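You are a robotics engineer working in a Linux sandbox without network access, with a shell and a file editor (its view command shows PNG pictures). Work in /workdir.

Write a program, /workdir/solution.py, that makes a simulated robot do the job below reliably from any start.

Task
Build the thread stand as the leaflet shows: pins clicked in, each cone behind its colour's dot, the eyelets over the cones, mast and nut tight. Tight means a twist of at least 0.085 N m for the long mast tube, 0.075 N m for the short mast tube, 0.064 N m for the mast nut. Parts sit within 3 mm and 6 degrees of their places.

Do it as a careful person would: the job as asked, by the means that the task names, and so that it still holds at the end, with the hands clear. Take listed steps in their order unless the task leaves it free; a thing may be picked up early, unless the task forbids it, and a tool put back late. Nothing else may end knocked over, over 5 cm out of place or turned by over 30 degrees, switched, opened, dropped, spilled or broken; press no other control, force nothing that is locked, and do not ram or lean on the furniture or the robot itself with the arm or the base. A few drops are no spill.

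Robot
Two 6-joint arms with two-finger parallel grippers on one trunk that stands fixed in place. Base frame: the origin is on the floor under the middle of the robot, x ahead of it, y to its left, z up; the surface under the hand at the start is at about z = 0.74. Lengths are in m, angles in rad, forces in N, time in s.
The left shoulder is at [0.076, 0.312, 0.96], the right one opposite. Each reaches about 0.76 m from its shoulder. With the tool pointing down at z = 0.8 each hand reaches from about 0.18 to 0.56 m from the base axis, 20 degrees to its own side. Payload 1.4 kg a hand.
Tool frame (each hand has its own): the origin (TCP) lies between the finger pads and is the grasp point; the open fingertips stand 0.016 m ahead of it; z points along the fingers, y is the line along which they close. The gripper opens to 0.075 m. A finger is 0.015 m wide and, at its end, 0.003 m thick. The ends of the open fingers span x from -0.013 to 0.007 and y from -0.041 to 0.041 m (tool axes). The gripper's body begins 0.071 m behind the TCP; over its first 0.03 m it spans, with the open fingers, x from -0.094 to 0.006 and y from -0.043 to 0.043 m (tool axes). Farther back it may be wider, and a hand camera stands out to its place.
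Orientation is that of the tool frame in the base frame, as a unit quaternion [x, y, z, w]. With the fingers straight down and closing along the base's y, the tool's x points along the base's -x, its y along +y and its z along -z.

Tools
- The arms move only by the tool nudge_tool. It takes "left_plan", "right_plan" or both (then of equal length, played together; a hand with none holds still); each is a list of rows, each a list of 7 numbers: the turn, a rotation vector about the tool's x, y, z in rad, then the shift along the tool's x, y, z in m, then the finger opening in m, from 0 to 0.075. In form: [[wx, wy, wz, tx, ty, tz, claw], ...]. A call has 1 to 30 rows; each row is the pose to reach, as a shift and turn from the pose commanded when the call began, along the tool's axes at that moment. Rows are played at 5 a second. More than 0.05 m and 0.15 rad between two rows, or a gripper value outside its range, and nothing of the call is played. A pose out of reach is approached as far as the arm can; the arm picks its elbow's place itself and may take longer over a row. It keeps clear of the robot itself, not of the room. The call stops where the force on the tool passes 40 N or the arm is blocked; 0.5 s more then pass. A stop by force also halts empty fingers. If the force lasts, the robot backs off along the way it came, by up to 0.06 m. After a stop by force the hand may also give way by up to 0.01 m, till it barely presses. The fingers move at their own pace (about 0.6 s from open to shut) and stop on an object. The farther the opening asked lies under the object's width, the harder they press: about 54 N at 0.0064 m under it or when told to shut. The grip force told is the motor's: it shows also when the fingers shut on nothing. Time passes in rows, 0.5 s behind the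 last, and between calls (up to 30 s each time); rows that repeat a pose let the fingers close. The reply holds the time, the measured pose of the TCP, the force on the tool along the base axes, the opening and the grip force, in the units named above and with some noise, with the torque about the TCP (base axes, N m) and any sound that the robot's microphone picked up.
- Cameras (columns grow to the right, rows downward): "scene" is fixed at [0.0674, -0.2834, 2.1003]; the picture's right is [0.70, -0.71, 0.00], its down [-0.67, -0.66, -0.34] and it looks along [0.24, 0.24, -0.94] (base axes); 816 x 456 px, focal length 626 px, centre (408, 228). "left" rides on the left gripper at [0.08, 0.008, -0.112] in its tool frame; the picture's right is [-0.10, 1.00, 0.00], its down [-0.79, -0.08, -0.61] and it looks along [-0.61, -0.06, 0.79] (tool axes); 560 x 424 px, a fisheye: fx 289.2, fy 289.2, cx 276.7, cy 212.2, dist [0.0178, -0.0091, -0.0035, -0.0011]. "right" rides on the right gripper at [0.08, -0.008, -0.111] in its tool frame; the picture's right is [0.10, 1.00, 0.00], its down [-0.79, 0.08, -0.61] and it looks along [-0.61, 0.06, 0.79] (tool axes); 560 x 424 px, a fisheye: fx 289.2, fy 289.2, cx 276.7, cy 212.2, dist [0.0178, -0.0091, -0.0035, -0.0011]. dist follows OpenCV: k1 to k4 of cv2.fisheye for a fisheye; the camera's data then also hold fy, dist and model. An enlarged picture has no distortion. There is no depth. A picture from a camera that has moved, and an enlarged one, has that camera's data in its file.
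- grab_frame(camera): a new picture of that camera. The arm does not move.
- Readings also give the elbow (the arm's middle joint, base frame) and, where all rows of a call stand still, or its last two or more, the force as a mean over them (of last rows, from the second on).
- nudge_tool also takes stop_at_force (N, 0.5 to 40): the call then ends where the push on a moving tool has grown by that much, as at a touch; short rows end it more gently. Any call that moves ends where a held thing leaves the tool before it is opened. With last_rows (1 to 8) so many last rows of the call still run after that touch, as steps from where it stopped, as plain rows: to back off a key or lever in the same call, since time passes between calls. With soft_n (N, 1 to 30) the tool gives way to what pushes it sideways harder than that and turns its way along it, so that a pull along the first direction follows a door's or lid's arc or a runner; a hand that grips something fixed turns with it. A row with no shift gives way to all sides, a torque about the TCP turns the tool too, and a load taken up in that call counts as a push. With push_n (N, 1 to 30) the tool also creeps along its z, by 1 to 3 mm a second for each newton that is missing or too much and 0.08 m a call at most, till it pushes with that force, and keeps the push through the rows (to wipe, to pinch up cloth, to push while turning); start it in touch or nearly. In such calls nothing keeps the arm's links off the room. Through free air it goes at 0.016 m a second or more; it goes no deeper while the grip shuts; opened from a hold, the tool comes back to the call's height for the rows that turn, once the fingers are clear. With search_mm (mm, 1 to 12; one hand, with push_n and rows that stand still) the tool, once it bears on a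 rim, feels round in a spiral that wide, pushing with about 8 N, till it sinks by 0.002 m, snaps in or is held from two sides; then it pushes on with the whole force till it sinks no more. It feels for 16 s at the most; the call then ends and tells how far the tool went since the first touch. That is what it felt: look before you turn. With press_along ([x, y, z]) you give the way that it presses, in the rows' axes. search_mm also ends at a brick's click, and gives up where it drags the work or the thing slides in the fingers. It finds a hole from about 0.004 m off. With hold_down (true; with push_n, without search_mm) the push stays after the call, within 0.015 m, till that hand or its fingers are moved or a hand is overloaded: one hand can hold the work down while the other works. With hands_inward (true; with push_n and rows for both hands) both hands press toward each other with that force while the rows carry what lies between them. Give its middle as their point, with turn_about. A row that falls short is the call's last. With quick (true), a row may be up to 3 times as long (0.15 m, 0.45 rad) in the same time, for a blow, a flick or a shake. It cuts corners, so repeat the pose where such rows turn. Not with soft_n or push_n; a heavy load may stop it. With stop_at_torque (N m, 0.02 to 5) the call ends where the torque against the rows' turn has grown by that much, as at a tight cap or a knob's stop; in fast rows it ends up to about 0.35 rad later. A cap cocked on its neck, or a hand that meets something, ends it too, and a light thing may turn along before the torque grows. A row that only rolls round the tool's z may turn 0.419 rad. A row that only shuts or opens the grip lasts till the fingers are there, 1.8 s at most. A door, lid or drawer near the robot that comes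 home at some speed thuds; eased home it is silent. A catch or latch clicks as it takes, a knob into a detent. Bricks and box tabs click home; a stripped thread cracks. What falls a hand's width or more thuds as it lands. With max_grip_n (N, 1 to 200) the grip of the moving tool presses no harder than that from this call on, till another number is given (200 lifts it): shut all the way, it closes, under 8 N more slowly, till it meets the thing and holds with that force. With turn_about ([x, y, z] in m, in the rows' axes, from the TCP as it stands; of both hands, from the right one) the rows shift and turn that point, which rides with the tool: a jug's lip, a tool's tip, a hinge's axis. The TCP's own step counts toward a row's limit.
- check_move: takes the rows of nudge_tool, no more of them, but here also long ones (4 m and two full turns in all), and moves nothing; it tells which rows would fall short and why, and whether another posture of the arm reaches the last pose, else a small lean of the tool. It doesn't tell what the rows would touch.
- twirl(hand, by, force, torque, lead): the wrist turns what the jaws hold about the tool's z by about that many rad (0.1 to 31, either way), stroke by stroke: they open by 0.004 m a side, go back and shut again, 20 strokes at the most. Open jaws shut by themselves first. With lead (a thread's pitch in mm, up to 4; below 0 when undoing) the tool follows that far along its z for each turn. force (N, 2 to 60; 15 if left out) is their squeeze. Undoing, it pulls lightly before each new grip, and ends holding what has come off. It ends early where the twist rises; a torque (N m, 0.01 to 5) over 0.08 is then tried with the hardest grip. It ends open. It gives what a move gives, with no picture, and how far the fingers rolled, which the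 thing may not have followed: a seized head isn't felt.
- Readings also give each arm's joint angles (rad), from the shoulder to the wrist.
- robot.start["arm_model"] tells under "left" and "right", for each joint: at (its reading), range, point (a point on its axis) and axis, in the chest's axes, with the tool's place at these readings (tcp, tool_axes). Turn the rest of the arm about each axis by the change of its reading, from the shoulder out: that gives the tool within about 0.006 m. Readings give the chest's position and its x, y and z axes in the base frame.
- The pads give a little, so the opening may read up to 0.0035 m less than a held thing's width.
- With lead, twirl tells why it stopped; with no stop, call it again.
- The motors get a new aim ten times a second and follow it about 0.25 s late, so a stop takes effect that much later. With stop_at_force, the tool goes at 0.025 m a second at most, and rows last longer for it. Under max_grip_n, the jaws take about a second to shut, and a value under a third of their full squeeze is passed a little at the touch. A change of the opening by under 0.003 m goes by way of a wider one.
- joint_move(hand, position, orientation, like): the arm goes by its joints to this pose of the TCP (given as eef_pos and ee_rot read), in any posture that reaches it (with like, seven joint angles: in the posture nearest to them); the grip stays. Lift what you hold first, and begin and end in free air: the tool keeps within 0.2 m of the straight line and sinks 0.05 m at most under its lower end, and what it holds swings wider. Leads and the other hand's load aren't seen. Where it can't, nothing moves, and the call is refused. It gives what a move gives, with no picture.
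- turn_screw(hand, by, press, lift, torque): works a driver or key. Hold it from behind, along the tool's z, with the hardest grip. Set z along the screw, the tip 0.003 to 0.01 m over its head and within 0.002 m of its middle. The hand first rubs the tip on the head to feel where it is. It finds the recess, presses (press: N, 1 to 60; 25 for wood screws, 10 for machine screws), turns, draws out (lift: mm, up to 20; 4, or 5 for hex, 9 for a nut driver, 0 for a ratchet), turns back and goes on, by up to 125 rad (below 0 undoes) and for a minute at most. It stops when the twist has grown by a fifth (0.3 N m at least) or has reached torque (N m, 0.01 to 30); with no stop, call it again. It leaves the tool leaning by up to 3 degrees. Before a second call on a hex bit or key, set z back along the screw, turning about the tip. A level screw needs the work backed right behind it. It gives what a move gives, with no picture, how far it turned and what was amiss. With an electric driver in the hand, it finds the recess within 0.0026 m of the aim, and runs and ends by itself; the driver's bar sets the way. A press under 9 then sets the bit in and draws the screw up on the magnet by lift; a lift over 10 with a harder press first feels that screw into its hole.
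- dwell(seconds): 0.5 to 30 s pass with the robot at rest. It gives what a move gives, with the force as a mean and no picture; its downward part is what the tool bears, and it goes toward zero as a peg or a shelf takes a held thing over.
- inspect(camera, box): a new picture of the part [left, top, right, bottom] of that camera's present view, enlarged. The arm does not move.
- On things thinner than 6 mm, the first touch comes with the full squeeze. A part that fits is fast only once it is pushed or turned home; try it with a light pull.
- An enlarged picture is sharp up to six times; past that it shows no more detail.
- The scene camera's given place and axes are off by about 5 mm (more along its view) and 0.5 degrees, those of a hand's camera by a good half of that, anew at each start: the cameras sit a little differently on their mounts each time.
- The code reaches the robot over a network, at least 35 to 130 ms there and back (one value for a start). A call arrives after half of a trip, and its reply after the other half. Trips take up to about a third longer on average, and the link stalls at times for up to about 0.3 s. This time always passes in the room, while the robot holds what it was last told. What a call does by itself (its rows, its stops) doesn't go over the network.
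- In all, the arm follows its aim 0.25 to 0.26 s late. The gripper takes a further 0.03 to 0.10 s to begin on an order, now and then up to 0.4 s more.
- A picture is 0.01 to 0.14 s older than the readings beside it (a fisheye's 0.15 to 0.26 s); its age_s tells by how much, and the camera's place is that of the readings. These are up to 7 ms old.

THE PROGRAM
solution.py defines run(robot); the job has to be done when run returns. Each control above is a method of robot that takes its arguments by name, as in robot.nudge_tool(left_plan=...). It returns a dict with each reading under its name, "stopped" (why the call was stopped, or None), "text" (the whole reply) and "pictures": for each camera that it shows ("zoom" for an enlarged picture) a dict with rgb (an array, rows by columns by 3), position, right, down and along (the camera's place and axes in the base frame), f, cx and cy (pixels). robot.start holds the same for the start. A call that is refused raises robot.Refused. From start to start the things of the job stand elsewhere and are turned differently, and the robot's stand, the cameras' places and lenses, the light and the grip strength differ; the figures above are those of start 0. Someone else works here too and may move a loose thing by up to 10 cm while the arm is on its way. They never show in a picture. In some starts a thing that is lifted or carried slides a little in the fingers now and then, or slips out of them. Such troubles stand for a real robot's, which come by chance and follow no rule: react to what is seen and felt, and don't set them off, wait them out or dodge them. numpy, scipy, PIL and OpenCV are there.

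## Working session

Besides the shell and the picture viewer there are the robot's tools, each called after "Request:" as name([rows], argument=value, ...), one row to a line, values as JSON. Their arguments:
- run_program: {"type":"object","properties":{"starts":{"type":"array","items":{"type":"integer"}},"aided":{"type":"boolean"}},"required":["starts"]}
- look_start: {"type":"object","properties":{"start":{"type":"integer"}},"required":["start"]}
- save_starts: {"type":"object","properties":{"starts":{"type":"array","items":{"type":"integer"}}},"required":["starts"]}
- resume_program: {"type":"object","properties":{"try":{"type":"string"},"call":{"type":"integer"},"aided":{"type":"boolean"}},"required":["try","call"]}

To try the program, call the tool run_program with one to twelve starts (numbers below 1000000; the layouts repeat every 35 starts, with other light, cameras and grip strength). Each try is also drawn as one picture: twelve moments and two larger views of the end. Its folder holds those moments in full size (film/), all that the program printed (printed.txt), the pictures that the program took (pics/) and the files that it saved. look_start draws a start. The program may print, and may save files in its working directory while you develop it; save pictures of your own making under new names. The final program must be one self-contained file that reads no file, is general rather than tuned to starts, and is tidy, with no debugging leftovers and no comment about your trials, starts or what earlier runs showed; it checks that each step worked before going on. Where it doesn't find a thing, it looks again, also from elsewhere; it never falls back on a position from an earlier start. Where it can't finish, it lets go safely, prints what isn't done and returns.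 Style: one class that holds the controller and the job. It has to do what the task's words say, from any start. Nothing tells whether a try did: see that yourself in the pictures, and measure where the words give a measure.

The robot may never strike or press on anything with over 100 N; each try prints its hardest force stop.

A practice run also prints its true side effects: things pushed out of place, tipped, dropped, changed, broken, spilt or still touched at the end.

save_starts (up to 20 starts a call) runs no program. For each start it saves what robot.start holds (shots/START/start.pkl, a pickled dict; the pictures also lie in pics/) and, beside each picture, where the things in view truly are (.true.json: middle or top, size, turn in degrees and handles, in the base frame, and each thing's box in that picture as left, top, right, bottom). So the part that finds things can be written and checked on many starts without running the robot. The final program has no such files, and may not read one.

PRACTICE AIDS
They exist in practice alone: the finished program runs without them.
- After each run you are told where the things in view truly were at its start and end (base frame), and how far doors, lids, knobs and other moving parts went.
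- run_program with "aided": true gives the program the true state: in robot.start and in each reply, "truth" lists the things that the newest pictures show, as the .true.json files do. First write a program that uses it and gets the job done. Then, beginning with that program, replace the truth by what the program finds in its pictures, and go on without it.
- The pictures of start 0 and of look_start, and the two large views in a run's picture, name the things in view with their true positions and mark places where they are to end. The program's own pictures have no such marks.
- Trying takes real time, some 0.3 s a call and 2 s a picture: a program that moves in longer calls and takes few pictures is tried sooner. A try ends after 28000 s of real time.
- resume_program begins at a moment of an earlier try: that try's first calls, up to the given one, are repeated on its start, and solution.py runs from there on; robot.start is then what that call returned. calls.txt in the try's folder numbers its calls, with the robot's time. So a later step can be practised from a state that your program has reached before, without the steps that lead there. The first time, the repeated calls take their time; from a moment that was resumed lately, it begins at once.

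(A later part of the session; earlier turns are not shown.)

Request:
run_program(starts=[431,436,443,450], aided=true)

```text
start 431: the program ran to its end; ended at 394 s after 219 calls; force stops 0; side effects: none; picture: runs/031_start431/film.png
truly, at the start (base frame, m): cone holder middle [0.195, 0.285, 0.762], turned 123.0 degrees; cone holder middle [0.243, 0.118, 0.768], turned -38.0 degrees; cone holder middle [0.538, 0.253, 0.757], turned -2.0 degrees; cone holder middle [0.323, 0.283, 0.768], turned 163.0 degrees; overlock cone middle [0.35, -0.295, 0.801], turned -90.0 degrees; overlock cone middle [0.265, -0.21, 0.801], turned -90.0 degrees; overlock cone middle [0.265, -0.295, 0.801], turned -90.0 degrees; overlock cone middle [0.35, -0.21, 0.801], turned -90.0 degrees; thread guide arm middle [0.287, -0.03, 0.766], turned -90.0 degrees; spool pin middle [0.41, 0.15, 0.801], turned -90.0 degrees; spool pin middle [0.41, 0.198, 0.801], turned -90.0 degrees; spool pin middle [0.46, 0.174, 0.801], turned -90.0 degrees; spool pin middle [0.46, 0.222, 0.801], turned -90.0 degrees; long mast tube middle [0.45, -0.21, 0.814], turned -90.0 degrees; short mast tube middle [0.45, -0.28, 0.803], turned -90.0 degrees; mast nut middle [0.48, 0.25, 0.758], turned -90.0 degrees
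truly, at the end (base frame, m): cone holder middle [0.195, 0.285, 0.762], turned 123.0 degrees; cone holder middle [0.243, 0.118, 0.768], turned -38.0 degrees; cone holder middle [0.538, 0.253, 0.757], turned -2.0 degrees; cone holder middle [0.323, 0.283, 0.768], turned 163.0 degrees; overlock cone middle [0.35, -0.295, 0.801], turned -90.0 degrees; overlock cone middle [0.265, -0.21, 0.801], turned -90.0 degrees; overlock cone middle [0.265, -0.295, 0.801], turned -90.0 degrees; overlock cone middle [0.35, -0.21, 0.801], turned -90.0 degrees; thread guide arm middle [0.287, -0.03, 0.766], turned -90.0 degrees; spool pin middle [0.41, 0.15, 0.801], turned -90.0 degrees; spool pin middle [0.404, -0.128, 0.807], turned -99.0 degrees; spool pin middle [0.46, 0.174, 0.801], turned -90.0 degrees; spool pin middle [0.406, 0.22, 0.762], turned -86.0 degrees; long mast tube middle [0.45, -0.21, 0.814], turned -90.0 degrees; short mast tube middle [0.45, -0.28, 0.803], turned -90.0 degrees; mast nut middle [0.48, 0.25, 0.758], turned -90.0 degrees

start 436: the program ran to its end; ended at 381 s after 194 calls; force stops 0; side effects: none; picture: runs/031_start436/film.png
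truly, at the start (base frame, m): cone holder middle [0.275, 0.293, 0.768], turned -96.0 degrees; cone holder middle [0.353, 0.337, 0.768], turned -66.0 degrees; cone holder middle [0.194, 0.047, 0.762], turned -53.0 degrees; cone holder middle [0.196, 0.116, 0.762], turned -85.0 degrees; overlock cone middle [0.365, -0.236, 0.801], turned -36.0 degrees; overlock cone middle [0.265, -0.16, 0.801], turned -90.0 degrees; overlock cone middle [0.265, -0.245, 0.801], turned -90.0 degrees; overlock cone middle [0.35, -0.16, 0.801], turned -90.0 degrees; thread guide arm middle [0.287, 0.02, 0.766], turned -90.0 degrees; spool pin middle [0.41, 0.2, 0.801], turned -90.0 degrees; spool pin middle [0.41, 0.248, 0.801], turned -90.0 degrees; spool pin middle [0.46, 0.224, 0.801], turned -90.0 degrees; spool pin middle [0.46, 0.272, 0.801], turned -90.0 degrees; long mast tube middle [0.45, -0.16, 0.814], turned -90.0 degrees; short mast tube middle [0.45, -0.23, 0.803], turned -90.0 degrees; mast nut middle [0.48, 0.3, 0.758], turned -90.0 degrees
truly, at the end (base frame, m): cone holder middle [0.275, 0.293, 0.768], turned -96.0 degrees; cone holder middle [0.353, 0.337, 0.768], turned -66.0 degrees; cone holder middle [0.193, 0.047, 0.762], turned -54.0 degrees; cone holder middle [0.196, 0.116, 0.762], turned -85.0 degrees; overlock cone middle [0.365, -0.236, 0.801], turned -36.0 degrees; overlock cone middle [0.265, -0.16, 0.801], turned -90.0 degrees; overlock cone middle [0.265, -0.245, 0.801], turned -90.0 degrees; overlock cone middle [0.35, -0.16, 0.801], turned -90.0 degrees; thread guide arm middle [0.287, 0.02, 0.766], turned -90.0 degrees; spool pin middle [0.41, 0.2, 0.801], turned -90.0 degrees; spool pin middle [0.41, 0.248, 0.801], turned -90.0 degrees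; spool pin middle [0.46, 0.224, 0.801], turned -90.0 degrees; spool pin middle [0.46, 0.272, 0.801], turned -90.0 degrees; long mast tube middle [0.448, 0.02, 0.833], turned -89.0 degrees; short mast tube middle [0.45, -0.23, 0.803], turned -90.0 degrees; mast nut middle [0.48, 0.3, 0.758], turned -90.0 degrees

start 443: the program ran to its end; ended at 503 s after 291 calls; force stops 0; side effects: none; picture: runs/031_start443/film.png
truly, at the start (base frame, m): cone holder middle [0.281, 0.232, 0.768], turned -123.0 degrees; cone holder middle [0.366, 0.252, 0.768], turned -167.0 degrees; cone holder middle [0.577, 0.266, 0.757], turned 169.0 degrees; cone holder middle [0.247, 0.366, 0.757], turned -130.0 degrees; overlock cone middle [0.35, -0.245, 0.801], turned -90.0 degrees; overlock cone middle [0.265, -0.16, 0.801], turned -90.0 degrees; overlock cone middle [0.251, -0.241, 0.801], turned -99.0 degrees; overlock cone middle [0.35, -0.16, 0.801], turned -90.0 degrees; thread guide arm middle [0.287, 0.02, 0.766], turned -90.0 degrees; spool pin middle [0.41, 0.2, 0.801], turned -90.0 degrees; spool pin middle [0.41, 0.248, 0.801], turned -90.0 degrees; spool pin middle [0.46, 0.224, 0.801], turned -90.0 degrees; spool pin middle [0.46, 0.272, 0.801], turned -90.0 degrees; long mast tube middle [0.45, -0.16, 0.814], turned -90.0 degrees; short mast tube middle [0.45, -0.23, 0.803], turned -90.0 degrees; mast nut middle [0.48, 0.3, 0.758], turned -90.0 degrees
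truly, at the end (base frame, m): cone holder middle [0.281, 0.232, 0.768], turned -123.0 degrees; cone holder middle [0.366, 0.252, 0.768], turned -167.0 degrees; cone holder middle [0.577, 0.266, 0.757], turned 169.0 degrees; cone holder middle [0.247, 0.366, 0.757], turned -130.0 degrees; overlock cone middle [0.35, -0.245, 0.801], turned -90.0 degrees; overlock cone middle [0.265, -0.16, 0.801], turned -90.0 degrees; overlock cone middle [0.251, -0.241, 0.801], turned -99.0 degrees; overlock cone middle [0.35, -0.16, 0.801], turned -90.0 degrees; thread guide arm middle [0.287, 0.02, 0.766], turned -90.0 degrees; spool pin middle [0.41, 0.2, 0.801], turned -90.0 degrees; spool pin middle [0.404, -0.078, 0.807], turned -109.0 degrees; spool pin middle [0.46, 0.224, 0.801], turned -90.0 degrees; spool pin middle [0.319, 0.452, 0.746], turned 151.0 degrees; long mast tube middle [0.45, -0.16, 0.814], turned -90.0 degrees; short mast tube middle [0.45, -0.23, 0.803], turned -90.0 degrees; mast nut middle [0.48, 0.3, 0.758], turned -90.0 degrees

start 450: the program ran to its end; ended at 399 s after 200 calls; force stops 0; side effects: none; picture: runs/031_start450/film.png
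truly, at the start (base frame, m): cone holder middle [0.305, 0.186, 0.768], turned 163.0 degrees; cone holder middle [0.517, 0.367, 0.757], turned 22.0 degrees; cone holder middle [0.444, 0.389, 0.757], turned -157.0 degrees; cone holder middle [0.261, 0.303, 0.768], turned 164.0 degrees; overlock cone middle [0.35, -0.245, 0.801], turned -90.0 degrees; overlock cone middle [0.265, -0.16, 0.801], turned -90.0 degrees; overlock cone middle [0.265, -0.245, 0.801], turned -90.0 degrees; overlock cone middle [0.35, -0.16, 0.801], turned -90.0 degrees; thread guide arm middle [0.287, 0.02, 0.766], turned -90.0 degrees; spool pin middle [0.41, 0.2, 0.801], turned -90.0 degrees; spool pin middle [0.41, 0.248, 0.801], turned -90.0 degrees; spool pin middle [0.46, 0.224, 0.801], turned -90.0 degrees; spool pin middle [0.46, 0.272, 0.801], turned -90.0 degrees; long mast tube middle [0.45, -0.16, 0.814], turned -90.0 degrees; short mast tube middle [0.45, -0.23, 0.803], turned -90.0 degrees; mast nut middle [0.48, 0.3, 0.758], turned -90.0 degrees
truly, at the end (base frame, m): cone holder middle [0.305, 0.186, 0.768], turned 163.0 degrees; cone holder middle [0.517, 0.367, 0.757], turned 22.0 degrees; cone holder middle [0.444, 0.389, 0.757], turned -157.0 degrees; cone holder middle [0.261, 0.303, 0.768], turned 164.0 degrees; overlock cone middle [0.35, -0.245, 0.801], turned -90.0 degrees; overlock cone middle [0.265, -0.16, 0.801], turned -90.0 degrees; overlock cone middle [0.265, -0.245, 0.801], turned -90.0 degrees; overlock cone middle [0.35, -0.16, 0.801], turned -90.0 degrees; thread guide arm middle [0.287, 0.02, 0.766], turned -90.0 degrees; spool pin middle [0.41, 0.2, 0.801], turned -90.0 degrees; spool pin middle [0.41, 0.248, 0.801], turned -90.0 degrees; spool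 pin middle [0.46, 0.224, 0.801], turned -90.0 degrees; spool pin middle [0.46, 0.272, 0.801], turned -90.0 degrees; long mast tube middle [0.448, 0.02, 0.833], turned -90.0 degrees; short mast tube middle [0.45, -0.23, 0.803], turned -90.0 degrees; mast nut middle [0.48, 0.3, 0.758], turned -90.0 degrees
```

```bash
cd /workdir; for d in runs/031_*; do echo == $d; grep -v "feed\|stroke\|watch\|press\|marks" $d/out.txt | cut -c1-200 | tail -32; done
```

```text
== runs/031_start431
   cand pin None [ 101. -178.   -9.] 97 0.32 TRUE [-96.  357.9  40.8] tilt 0 yaw -90
    closer ['right'] 3 [ 105.5 -191.3   -8.5] 89 -0.13 TRUE [-100.5  371.3   40.5] tilt 0 yaw -90
   cand pin None [ 102. -205.  -10.] 101 0.32 TRUE [-96.9 385.   41.8] tilt 0 yaw -90
    closer ['right'] 3 [ 105.4 -168.3  -11.7] 89 -0.11 TRUE [-100.4  348.3   43.7] tilt 0 yaw -90
   cand pin None [ -31. -222.  -12.] 84 0.32 TRUE [ 36.5 402.   44.3] tilt 0 yaw -90
    closer ('left', 'right') 0 [ -19.8 -260.   -16.6] 83 -0.60 TRUE [ 24.8 440.   48.6] tilt 0 yaw -90
   cand pin None [-94. -52.  26.] 163 0.31 TRUE [ 99.  232.2   5.7] tilt 0 yaw -90
    closer ('left', 'right') 0 [-105.3  -49.2   64.6] 163 -0.60 TRUE [110.3 229.2 -32.6] tilt 0 yaw -90
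   cand pin None [177.  -9.  19.] 5 0.4 TRUE [-121.6  213.2   13.1] tilt 0 yaw -90
    closer ['left'] 3 [177.8  -9.4  20.3] 3 0.33 TRUE [-122.8  213.4   11.7] tilt 0 yaw -90
pin t 343.4 call 182 left lean 45 1.3 [] 
  pick left at [  5.  228.  -16.5] axis [0. 0. 1.] fit [ 1.5  0.5 -0.4] 0.53 105
  shut 6.4 57.8 [ 0.8  0.2 -0.4] trim [-1.2  1.5  2. ] TRUE [-2.3  5.1  1.6] tilt 1 yaw -90
  hover 0.72 0.0 heading -90
   held 2 ([-0.5, 5.8, 1.7], [0.9, -1.1], 0.65, 139) TRUE [-0.1  1.5 -0.5] tilt 1 yaw -100
   second look [0.7 1. ]
   heard snap call 216
DONE pin
Traceback (most recent call last):
  File "/workdir/dev.py", line 67, in session
    try: fn(b)
         ~~^^^
  File "solution.py", line 8, in <lambda>
    session(robot,lambda b:with_drops(b,seed+k,*(A if k%2 else B)))
                           ~~~~~~~~~~^^^^^^^^^^^^^^^^^^^^^^^^^^^^^
  File "/workdir/dev.py", line 125, in with_drops
    b.checkpoint('d%d'%k)
    ~~~~~~~~~~~~^^^^^^^^^
  File "/workdir/dev.py", line 60, in checkpoint
    pickle.dump({k:v for k,v in s.__dict__.items() if k not in('robot','log','shots')},open(name+'.pkl','wb')); print('CHECKPOINT',name,'call',s.calls,'t',s.reply['t'],'cpu',round(time.process_time())
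    ~~~~~~~~~~~^^^^^^^^^^^^^^^^^^^^^^^^^^^^^^^^^^^^^^^^^^^^^^^^^^^^^^^^^^^^^^^^^^^^^^^^^^^^^^^^^^^^^^^^^^^^^^^
AttributeError: Can't get local object 'with_drops.<locals>.dropping'
== runs/031_start436
long tube t 147.7 call 72 right lean 45 1.2 [] 
  pick right at [  45.  -180.   -18.5] axis [-0.  0.  1.] fit [ 1.1 -3.6  0.1] 0.67 95
  shut 15.8 59.2 [-0.8  0.1 -1.5] trim [-0.1 -0.1 -1.4] TRUE [-2.4  3.6  0.9] tilt 0 yaw -90
  hover 0.6 0.0 heading 90
DROP (8, 4) call 83
   cand long tube None [ 44. -36.  63.] 1 0.58 TRUE [-3.   0.5 -0.3] tilt 0 yaw -89
    closer ['left'] 3 [ 43.2 -36.9  63.1] 0 0.58 TRUE [-2.2  0.9 -0.1] tilt 0 yaw -89
long tube t 200.5 call 106 right lean 45 1.2 [] 
  pick right at [ 42.6 -36.8  -0.4] axis [ 0.01 -0.    1.  ] fit [ 0.5 -0.9 -0.3] 0.67 146
  shut 15.8 59.0 [ 1.2 -0.1 -0.9] trim [ 1. -1. -0.] TRUE [-1.1  2.   2.2] tilt 0 yaw -89
  hover 0.61 0.0 heading 90
   guide right stud [ 0.3 -0.8 -1. ] 0.65 31
   guide left stud [-0.7 -0.4 -0.3] 0.64 26
   held 2 ([-0.8, 3.2, 1.7], [1.0, -0.4], 0.68, 224) TRUE [-3.8  0.8 -0. ] tilt 0 yaw -89
  seen right [ 0.3 -0.5  0. ] [ 0.5  0.4 -0. ] 0.65 145 TRUE [-2.   0.   0.5] tilt 0 yaw -133
  tighten right 18 [ 0.   0.4 -0.6] 0.62 TRUE [-2.   0.   4.5] tilt 0 yaw -133
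  plate right 7 [-1.1  1.7 -0. ] 0.09
DONE long tube
Traceback (most recent call last):
  File "/workdir/dev.py", line 67, in session
    try: fn(b)
         ~~^^^
  File "solution.py", line 8, in <lambda>
    session(robot,lambda b:with_drops(b,seed+k,*(A if k%2 else B)))
                           ~~~~~~~~~~^^^^^^^^^^^^^^^^^^^^^^^^^^^^^
  File "/workdir/dev.py", line 125, in with_drops
    b.checkpoint('d%d'%k)
    ~~~~~~~~~~~~^^^^^^^^^
  File "/workdir/dev.py", line 60, in checkpoint
    pickle.dump({k:v for k,v in s.__dict__.items() if k not in('robot','log','shots')},open(name+'.pkl','wb')); print('CHECKPOINT',name,'call',s.calls,'t',s.reply['t'],'cpu',round(time.process_time())
    ~~~~~~~~~~~^^^^^^^^^^^^^^^^^^^^^^^^^^^^^^^^^^^^^^^^^^^^^^^^^^^^^^^^^^^^^^^^^^^^^^^^^^^^^^^^^^^^^^^^^^^^^^^
AttributeError: Can't get local object 'with_drops.<locals>.dropping'
== runs/031_start443
   cand pin None [-194.  -70.   19.] 5 0.37 TRUE [199.1 249.8  12.6] tilt 0 yaw -90
    closer ['right'] 3 [-193.6  -69.5   20.7] 1 0.15 TRUE [198.6 249.5  11.3] tilt 0 yaw -90
   cand pin None [-196.  -41.   33.] 7 0.36 TRUE [200.9 221.   -1.3] tilt 0 yaw -90
    closer ['right'] 3 [-193.2  -43.2   34.4] 5 0.18 TRUE [198.2 223.2  -2.4] tilt 0 yaw -90
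   cand pin None [169. -26.  18.] 2 0.33 TRUE [-113.7  230.2   14.4] tilt 0 yaw -90
    closer ['left'] 3 [168.4 -26.8  17.9] 1 0.20 TRUE [-113.4  230.8   14.1] tilt 0 yaw -90
   cand pin None [-193.  -24.   20.] 7 0.32 TRUE [198.5 204.1  12.4] tilt 0 yaw -90
    closer ['left'] 3 [-193.2  -24.    20.5] 9 0.10 TRUE [198.2 204.   11.5] tilt 0 yaw -90
   cand pin None [-82. 431. -28.] 91 0.41 TRUE [-4.3  0.7  5.2] tilt 92 yaw 151
    closer ['left'] 3 [-85.6 432.7 -23.9] 91 0.35 TRUE [-0.4 -0.7  0.9] tilt 92 yaw 151
pin t 454.7 call 255 left lean 45 1.3 [] 
  pick left at [  5.  228.  -16.5] axis [-0.  0.  1.] fit [ 1.7 -2.3 -1.1] 0.54 103
  shut 6.5 49.7 [ 0.2  0.1 -0.7] trim [-0.5  0.5 -0.8] TRUE [-3.   1.9  2.1] tilt 0 yaw -90
  hover 0.72 0.0 heading -90
   held 2 ([-0.1, 2.6, 1.3], [0.5, 0.0], 0.61, 133) TRUE [-2.1  0.3 -0.3] tilt 0 yaw -110
   second look [-1.  -0.7]
   heard snap call 288
DONE pin
Traceback (most recent call last):
  File "/workdir/dev.py", line 67, in session
    try: fn(b)
         ~~^^^
  File "solution.py", line 8, in <lambda>
    session(robot,lambda b:with_drops(b,seed+k,*(A if k%2 else B)))
                           ~~~~~~~~~~^^^^^^^^^^^^^^^^^^^^^^^^^^^^^
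  File "/workdir/dev.py", line 125, in with_drops
    b.checkpoint('d%d'%k)
    ~~~~~~~~~~~~^^^^^^^^^
  File "/workdir/dev.py", line 60, in checkpoint
    pickle.dump({k:v for k,v in s.__dict__.items() if k not in('robot','log','shots')},open(name+'.pkl','wb')); print('CHECKPOINT',name,'call',s.calls,'t',s.reply['t'],'cpu',round(time.process_time())
    ~~~~~~~~~~~^^^^^^^^^^^^^^^^^^^^^^^^^^^^^^^^^^^^^^^^^^^^^^^^^^^^^^^^^^^^^^^^^^^^^^^^^^^^^^^^^^^^^^^^^^^^^^^
AttributeError: Can't get local object 'with_drops.<locals>.dropping'
== runs/031_start450
long tube t 160.9 call 77 right lean 45 1.2 [] 
  pick right at [  45.  -180.   -18.5] axis [-0.  0.  1.] fit [ 1.1 -0.6  0.1] 0.57 98
  shut 15.8 59.5 [ 0.6 -0.3 -0. ] trim [ 0.1 -0.   0.2] TRUE [-1.6 -0.7  0.9] tilt 0 yaw -90
  hover 0.6 0.0 heading 90
DROP (8, 5) call 88
   cand long tube None [ 42. -33.  63.] 1 0.54 TRUE [-2.4  0.7  0.1] tilt 0 yaw -90
    closer ['right'] 3 [ 42.5 -31.6  62.9] 0 0.55 TRUE [-2.5 -0.4  0.1] tilt 0 yaw -90
long tube t 211.4 call 110 right lean 45 1.2 [] 
  pick right at [ 42.  -31.4  -0.6] axis [ 0.01 -0.    1.  ] fit [-0.7 -0.8  0.9] 0.61 146
  shut 15.8 59.7 [0.8 0.1 0.4] trim [ 0.6 -0.2  3.2] TRUE [ 0.1 -0.1  1.2] tilt 0 yaw -90
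  hover 0.6 0.0 heading 90
   guide right stud [-2.1  1.9 -0.4] 0.58 32
   guide left stud [-1.6 -0.4 -0.4] 0.53 26
   held 2 ([-0.4, 1.7, 1.2], [0.2, 0.2], 0.58, 227) TRUE [-1.1 -1.9 -0.2] tilt 0 yaw -90
  seen right [-0.8 -0.2  0.9] [0.4 0.4 0. ] 0.54 147 TRUE [-2.   0.   0.5] tilt 0 yaw -135
  tighten left 18 [-0.  -0.3 -0.8] 0.6 TRUE [-2.   0.   4.5] tilt 0 yaw -135
  plate left 8 [ 0.8 -0.7  0. ] -0.05
DONE long tube
Traceback (most recent call last):
  File "/workdir/dev.py", line 67, in session
    try: fn(b)
         ~~^^^
  File "solution.py", line 8, in <lambda>
    session(robot,lambda b:with_drops(b,seed+k,*(A if k%2 else B)))
                           ~~~~~~~~~~^^^^^^^^^^^^^^^^^^^^^^^^^^^^^
  File "/workdir/dev.py", line 125, in with_drops
    b.checkpoint('d%d'%k)
    ~~~~~~~~~~~~^^^^^^^^^
  File "/workdir/dev.py", line 60, in checkpoint
    pickle.dump({k:v for k,v in s.__dict__.items() if k not in('robot','log','shots')},open(name+'.pkl','wb')); print('CHECKPOINT',name,'call',s.calls,'t',s.reply['t'],'cpu',round(time.process_time())
    ~~~~~~~~~~~^^^^^^^^^^^^^^^^^^^^^^^^^^^^^^^^^^^^^^^^^^^^^^^^^^^^^^^^^^^^^^^^^^^^^^^^^^^^^^^^^^^^^^^^^^^^^^^
AttributeError: Can't get local object 'with_drops.<locals>.dropping'
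```

```bash
cd /workdir; for d in runs/031_start431 runs/031_start443; do echo == $d; grep -v "feed\|stroke\|watch\|press\|marks" $d/out.txt | sed 's/TRUE.*tilt/T/' | cut -c1-120 | sed -n '/DROP/,/DONE/p' | head -48; done
```

```text
== runs/031_start431
DROP (16, 2) call 80
   cand pin None [-111. -170.  -17.] 91 0.33 T 0 yaw -90
    closer ['right'] 3 [-115.5 -142.5  -10.9] 94 -0.18 T 0 yaw -90
   cand pin None [ -72. -219.   31.] 20 0.33 T 0 yaw -90
    closer ['right'] 3 [ -63.6 -215.    32.6] 20 -0.21 T 0 yaw -90
   cand pin None [-124. -153.   26.] 11 0.33 T 0 yaw -90
    closer ('left', 'right') 0 [-117.2 -149.3  -13.3] 11 -0.60 T 0 yaw -90
   cand pin None [ 101. -178.   -9.] 97 0.32 T 0 yaw -90
    closer ['right'] 3 [ 105.5 -191.3   -8.5] 89 -0.13 T 0 yaw -90
   cand pin None [ 102. -205.  -10.] 101 0.32 T 0 yaw -90
    closer ['right'] 3 [ 105.4 -168.3  -11.7] 89 -0.11 T 0 yaw -90
   cand pin None [ -31. -222.  -12.] 84 0.32 T 0 yaw -90
    closer ('left', 'right') 0 [ -19.8 -260.   -16.6] 83 -0.60 T 0 yaw -90
   cand pin None [-94. -52.  26.] 163 0.31 T 0 yaw -90
    closer ('left', 'right') 0 [-105.3  -49.2   64.6] 163 -0.60 T 0 yaw -90
   cand pin None [177.  -9.  19.] 5 0.4 T 0 yaw -90
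    closer ['left'] 3 [177.8  -9.4  20.3] 3 0.33 T 0 yaw -90
pin t 343.4 call 182 left lean 45 1.3 [] 
  pick left at [  5.  228.  -16.5] axis [0. 0. 1.] fit [ 1.5  0.5 -0.4] 0.53 105
  shut 6.4 57.8 [ 0.8  0.2 -0.4] trim [-1.2  1.5  2. ] T 1 yaw -90
  hover 0.72 0.0 heading -90
   held 2 ([-0.5, 5.8, 1.7], [0.9, -1.1], 0.65, 139) T 1 yaw -100
   second look [0.7 1. ]
   heard snap call 216
DONE pin
== runs/031_start443
DROP (15, 3) call 82
   cand pin None [149. -20.  27.] 3 0.31 T 0 yaw -90
    closer ['right'] 3 [148.6 -20.5  28.3] 2 0.16 T 0 yaw -90
   cand pin None [-152. -142.   37.] 19 0.34 T 0 yaw -90
    closer ['right'] 3 [-152.  -141.9   53.5] 165 -0.34 T 0 yaw -90
   cand pin None [ -57. -107.   13.] 78 0.34 T 0 yaw -90
    closer ['right'] 3 [-47.4 -81.1  -4.2] 84 0.05 T 0 yaw -90
   cand pin None [-156.  -54.   34.] 20 0.34 T 0 yaw -90
    closer ['right'] 3 [-155.   -48.    32.7] 25 0.08 T 0 yaw -90
   cand pin None [ -36. -143.   31.] 165 0.33 T 0 yaw -90
    closer ['right'] 3 [ -40.9 -156.    26.1] 175 -0.22 T 0 yaw -90
   cand pin None [ 52. -77.  10.] 91 0.32 T 0 yaw -90
    closer ['right'] 3 [ 56.8 -41.1   8. ] 89 -0.10 T 0 yaw -90
   cand pin None [ -31. -203.   29.] 170 0.31 T 0 yaw -90
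    closer ['right'] 3 [ -36.2 -195.2   65.3] 174 -0.19 T 0 yaw -90
   cand pin None [ 171. -217.   19.] 4 0.38 T 0 yaw -90
    closer ['right'] 3 [ 172.  -215.8   19.4] 4 0.10 T 0 yaw -90
   cand pin None [-194.  -70.   19.] 5 0.37 T 0 yaw -90
    closer ['right'] 3 [-193.6  -69.5   20.7] 1 0.15 T 0 yaw -90
   cand pin None [-196.  -41.   33.] 7 0.36 T 0 yaw -90
    closer ['right'] 3 [-193.2  -43.2   34.4] 5 0.18 T 0 yaw -90
   cand pin None [169. -26.  18.] 2 0.33 T 0 yaw -90
    closer ['left'] 3 [168.4 -26.8  17.9] 1 0.20 T 0 yaw -90
   cand pin None [-193.  -24.   20.] 7 0.32 T 0 yaw -90
    closer ['left'] 3 [-193.2  -24.    20.5] 9 0.10 T 0 yaw -90
   cand pin None [-82. 431. -28.] 91 0.41 T 92 yaw 151
    closer ['left'] 3 [-85.6 432.7 -23.9] 91 0.35 T 92 yaw 151
pin t 454.7 call 255 left lean 45 1.3 [] 
  pick left at [  5.  228.  -16.5] axis [-0.  0.  1.] fit [ 1.7 -2.3 -1.1] 0.54 103
  shut 6.5 49.7 [ 0.2  0.1 -0.7] trim [-0.5  0.5 -0.8] T 0 yaw -90
  hover 0.72 0.0 heading -90
   held 2 ([-0.1, 2.6, 1.3], [0.5, 0.0], 0.61, 133) T 0 yaw -110
   second look [-1.  -0.7]
   heard snap call 288
DONE pin
```

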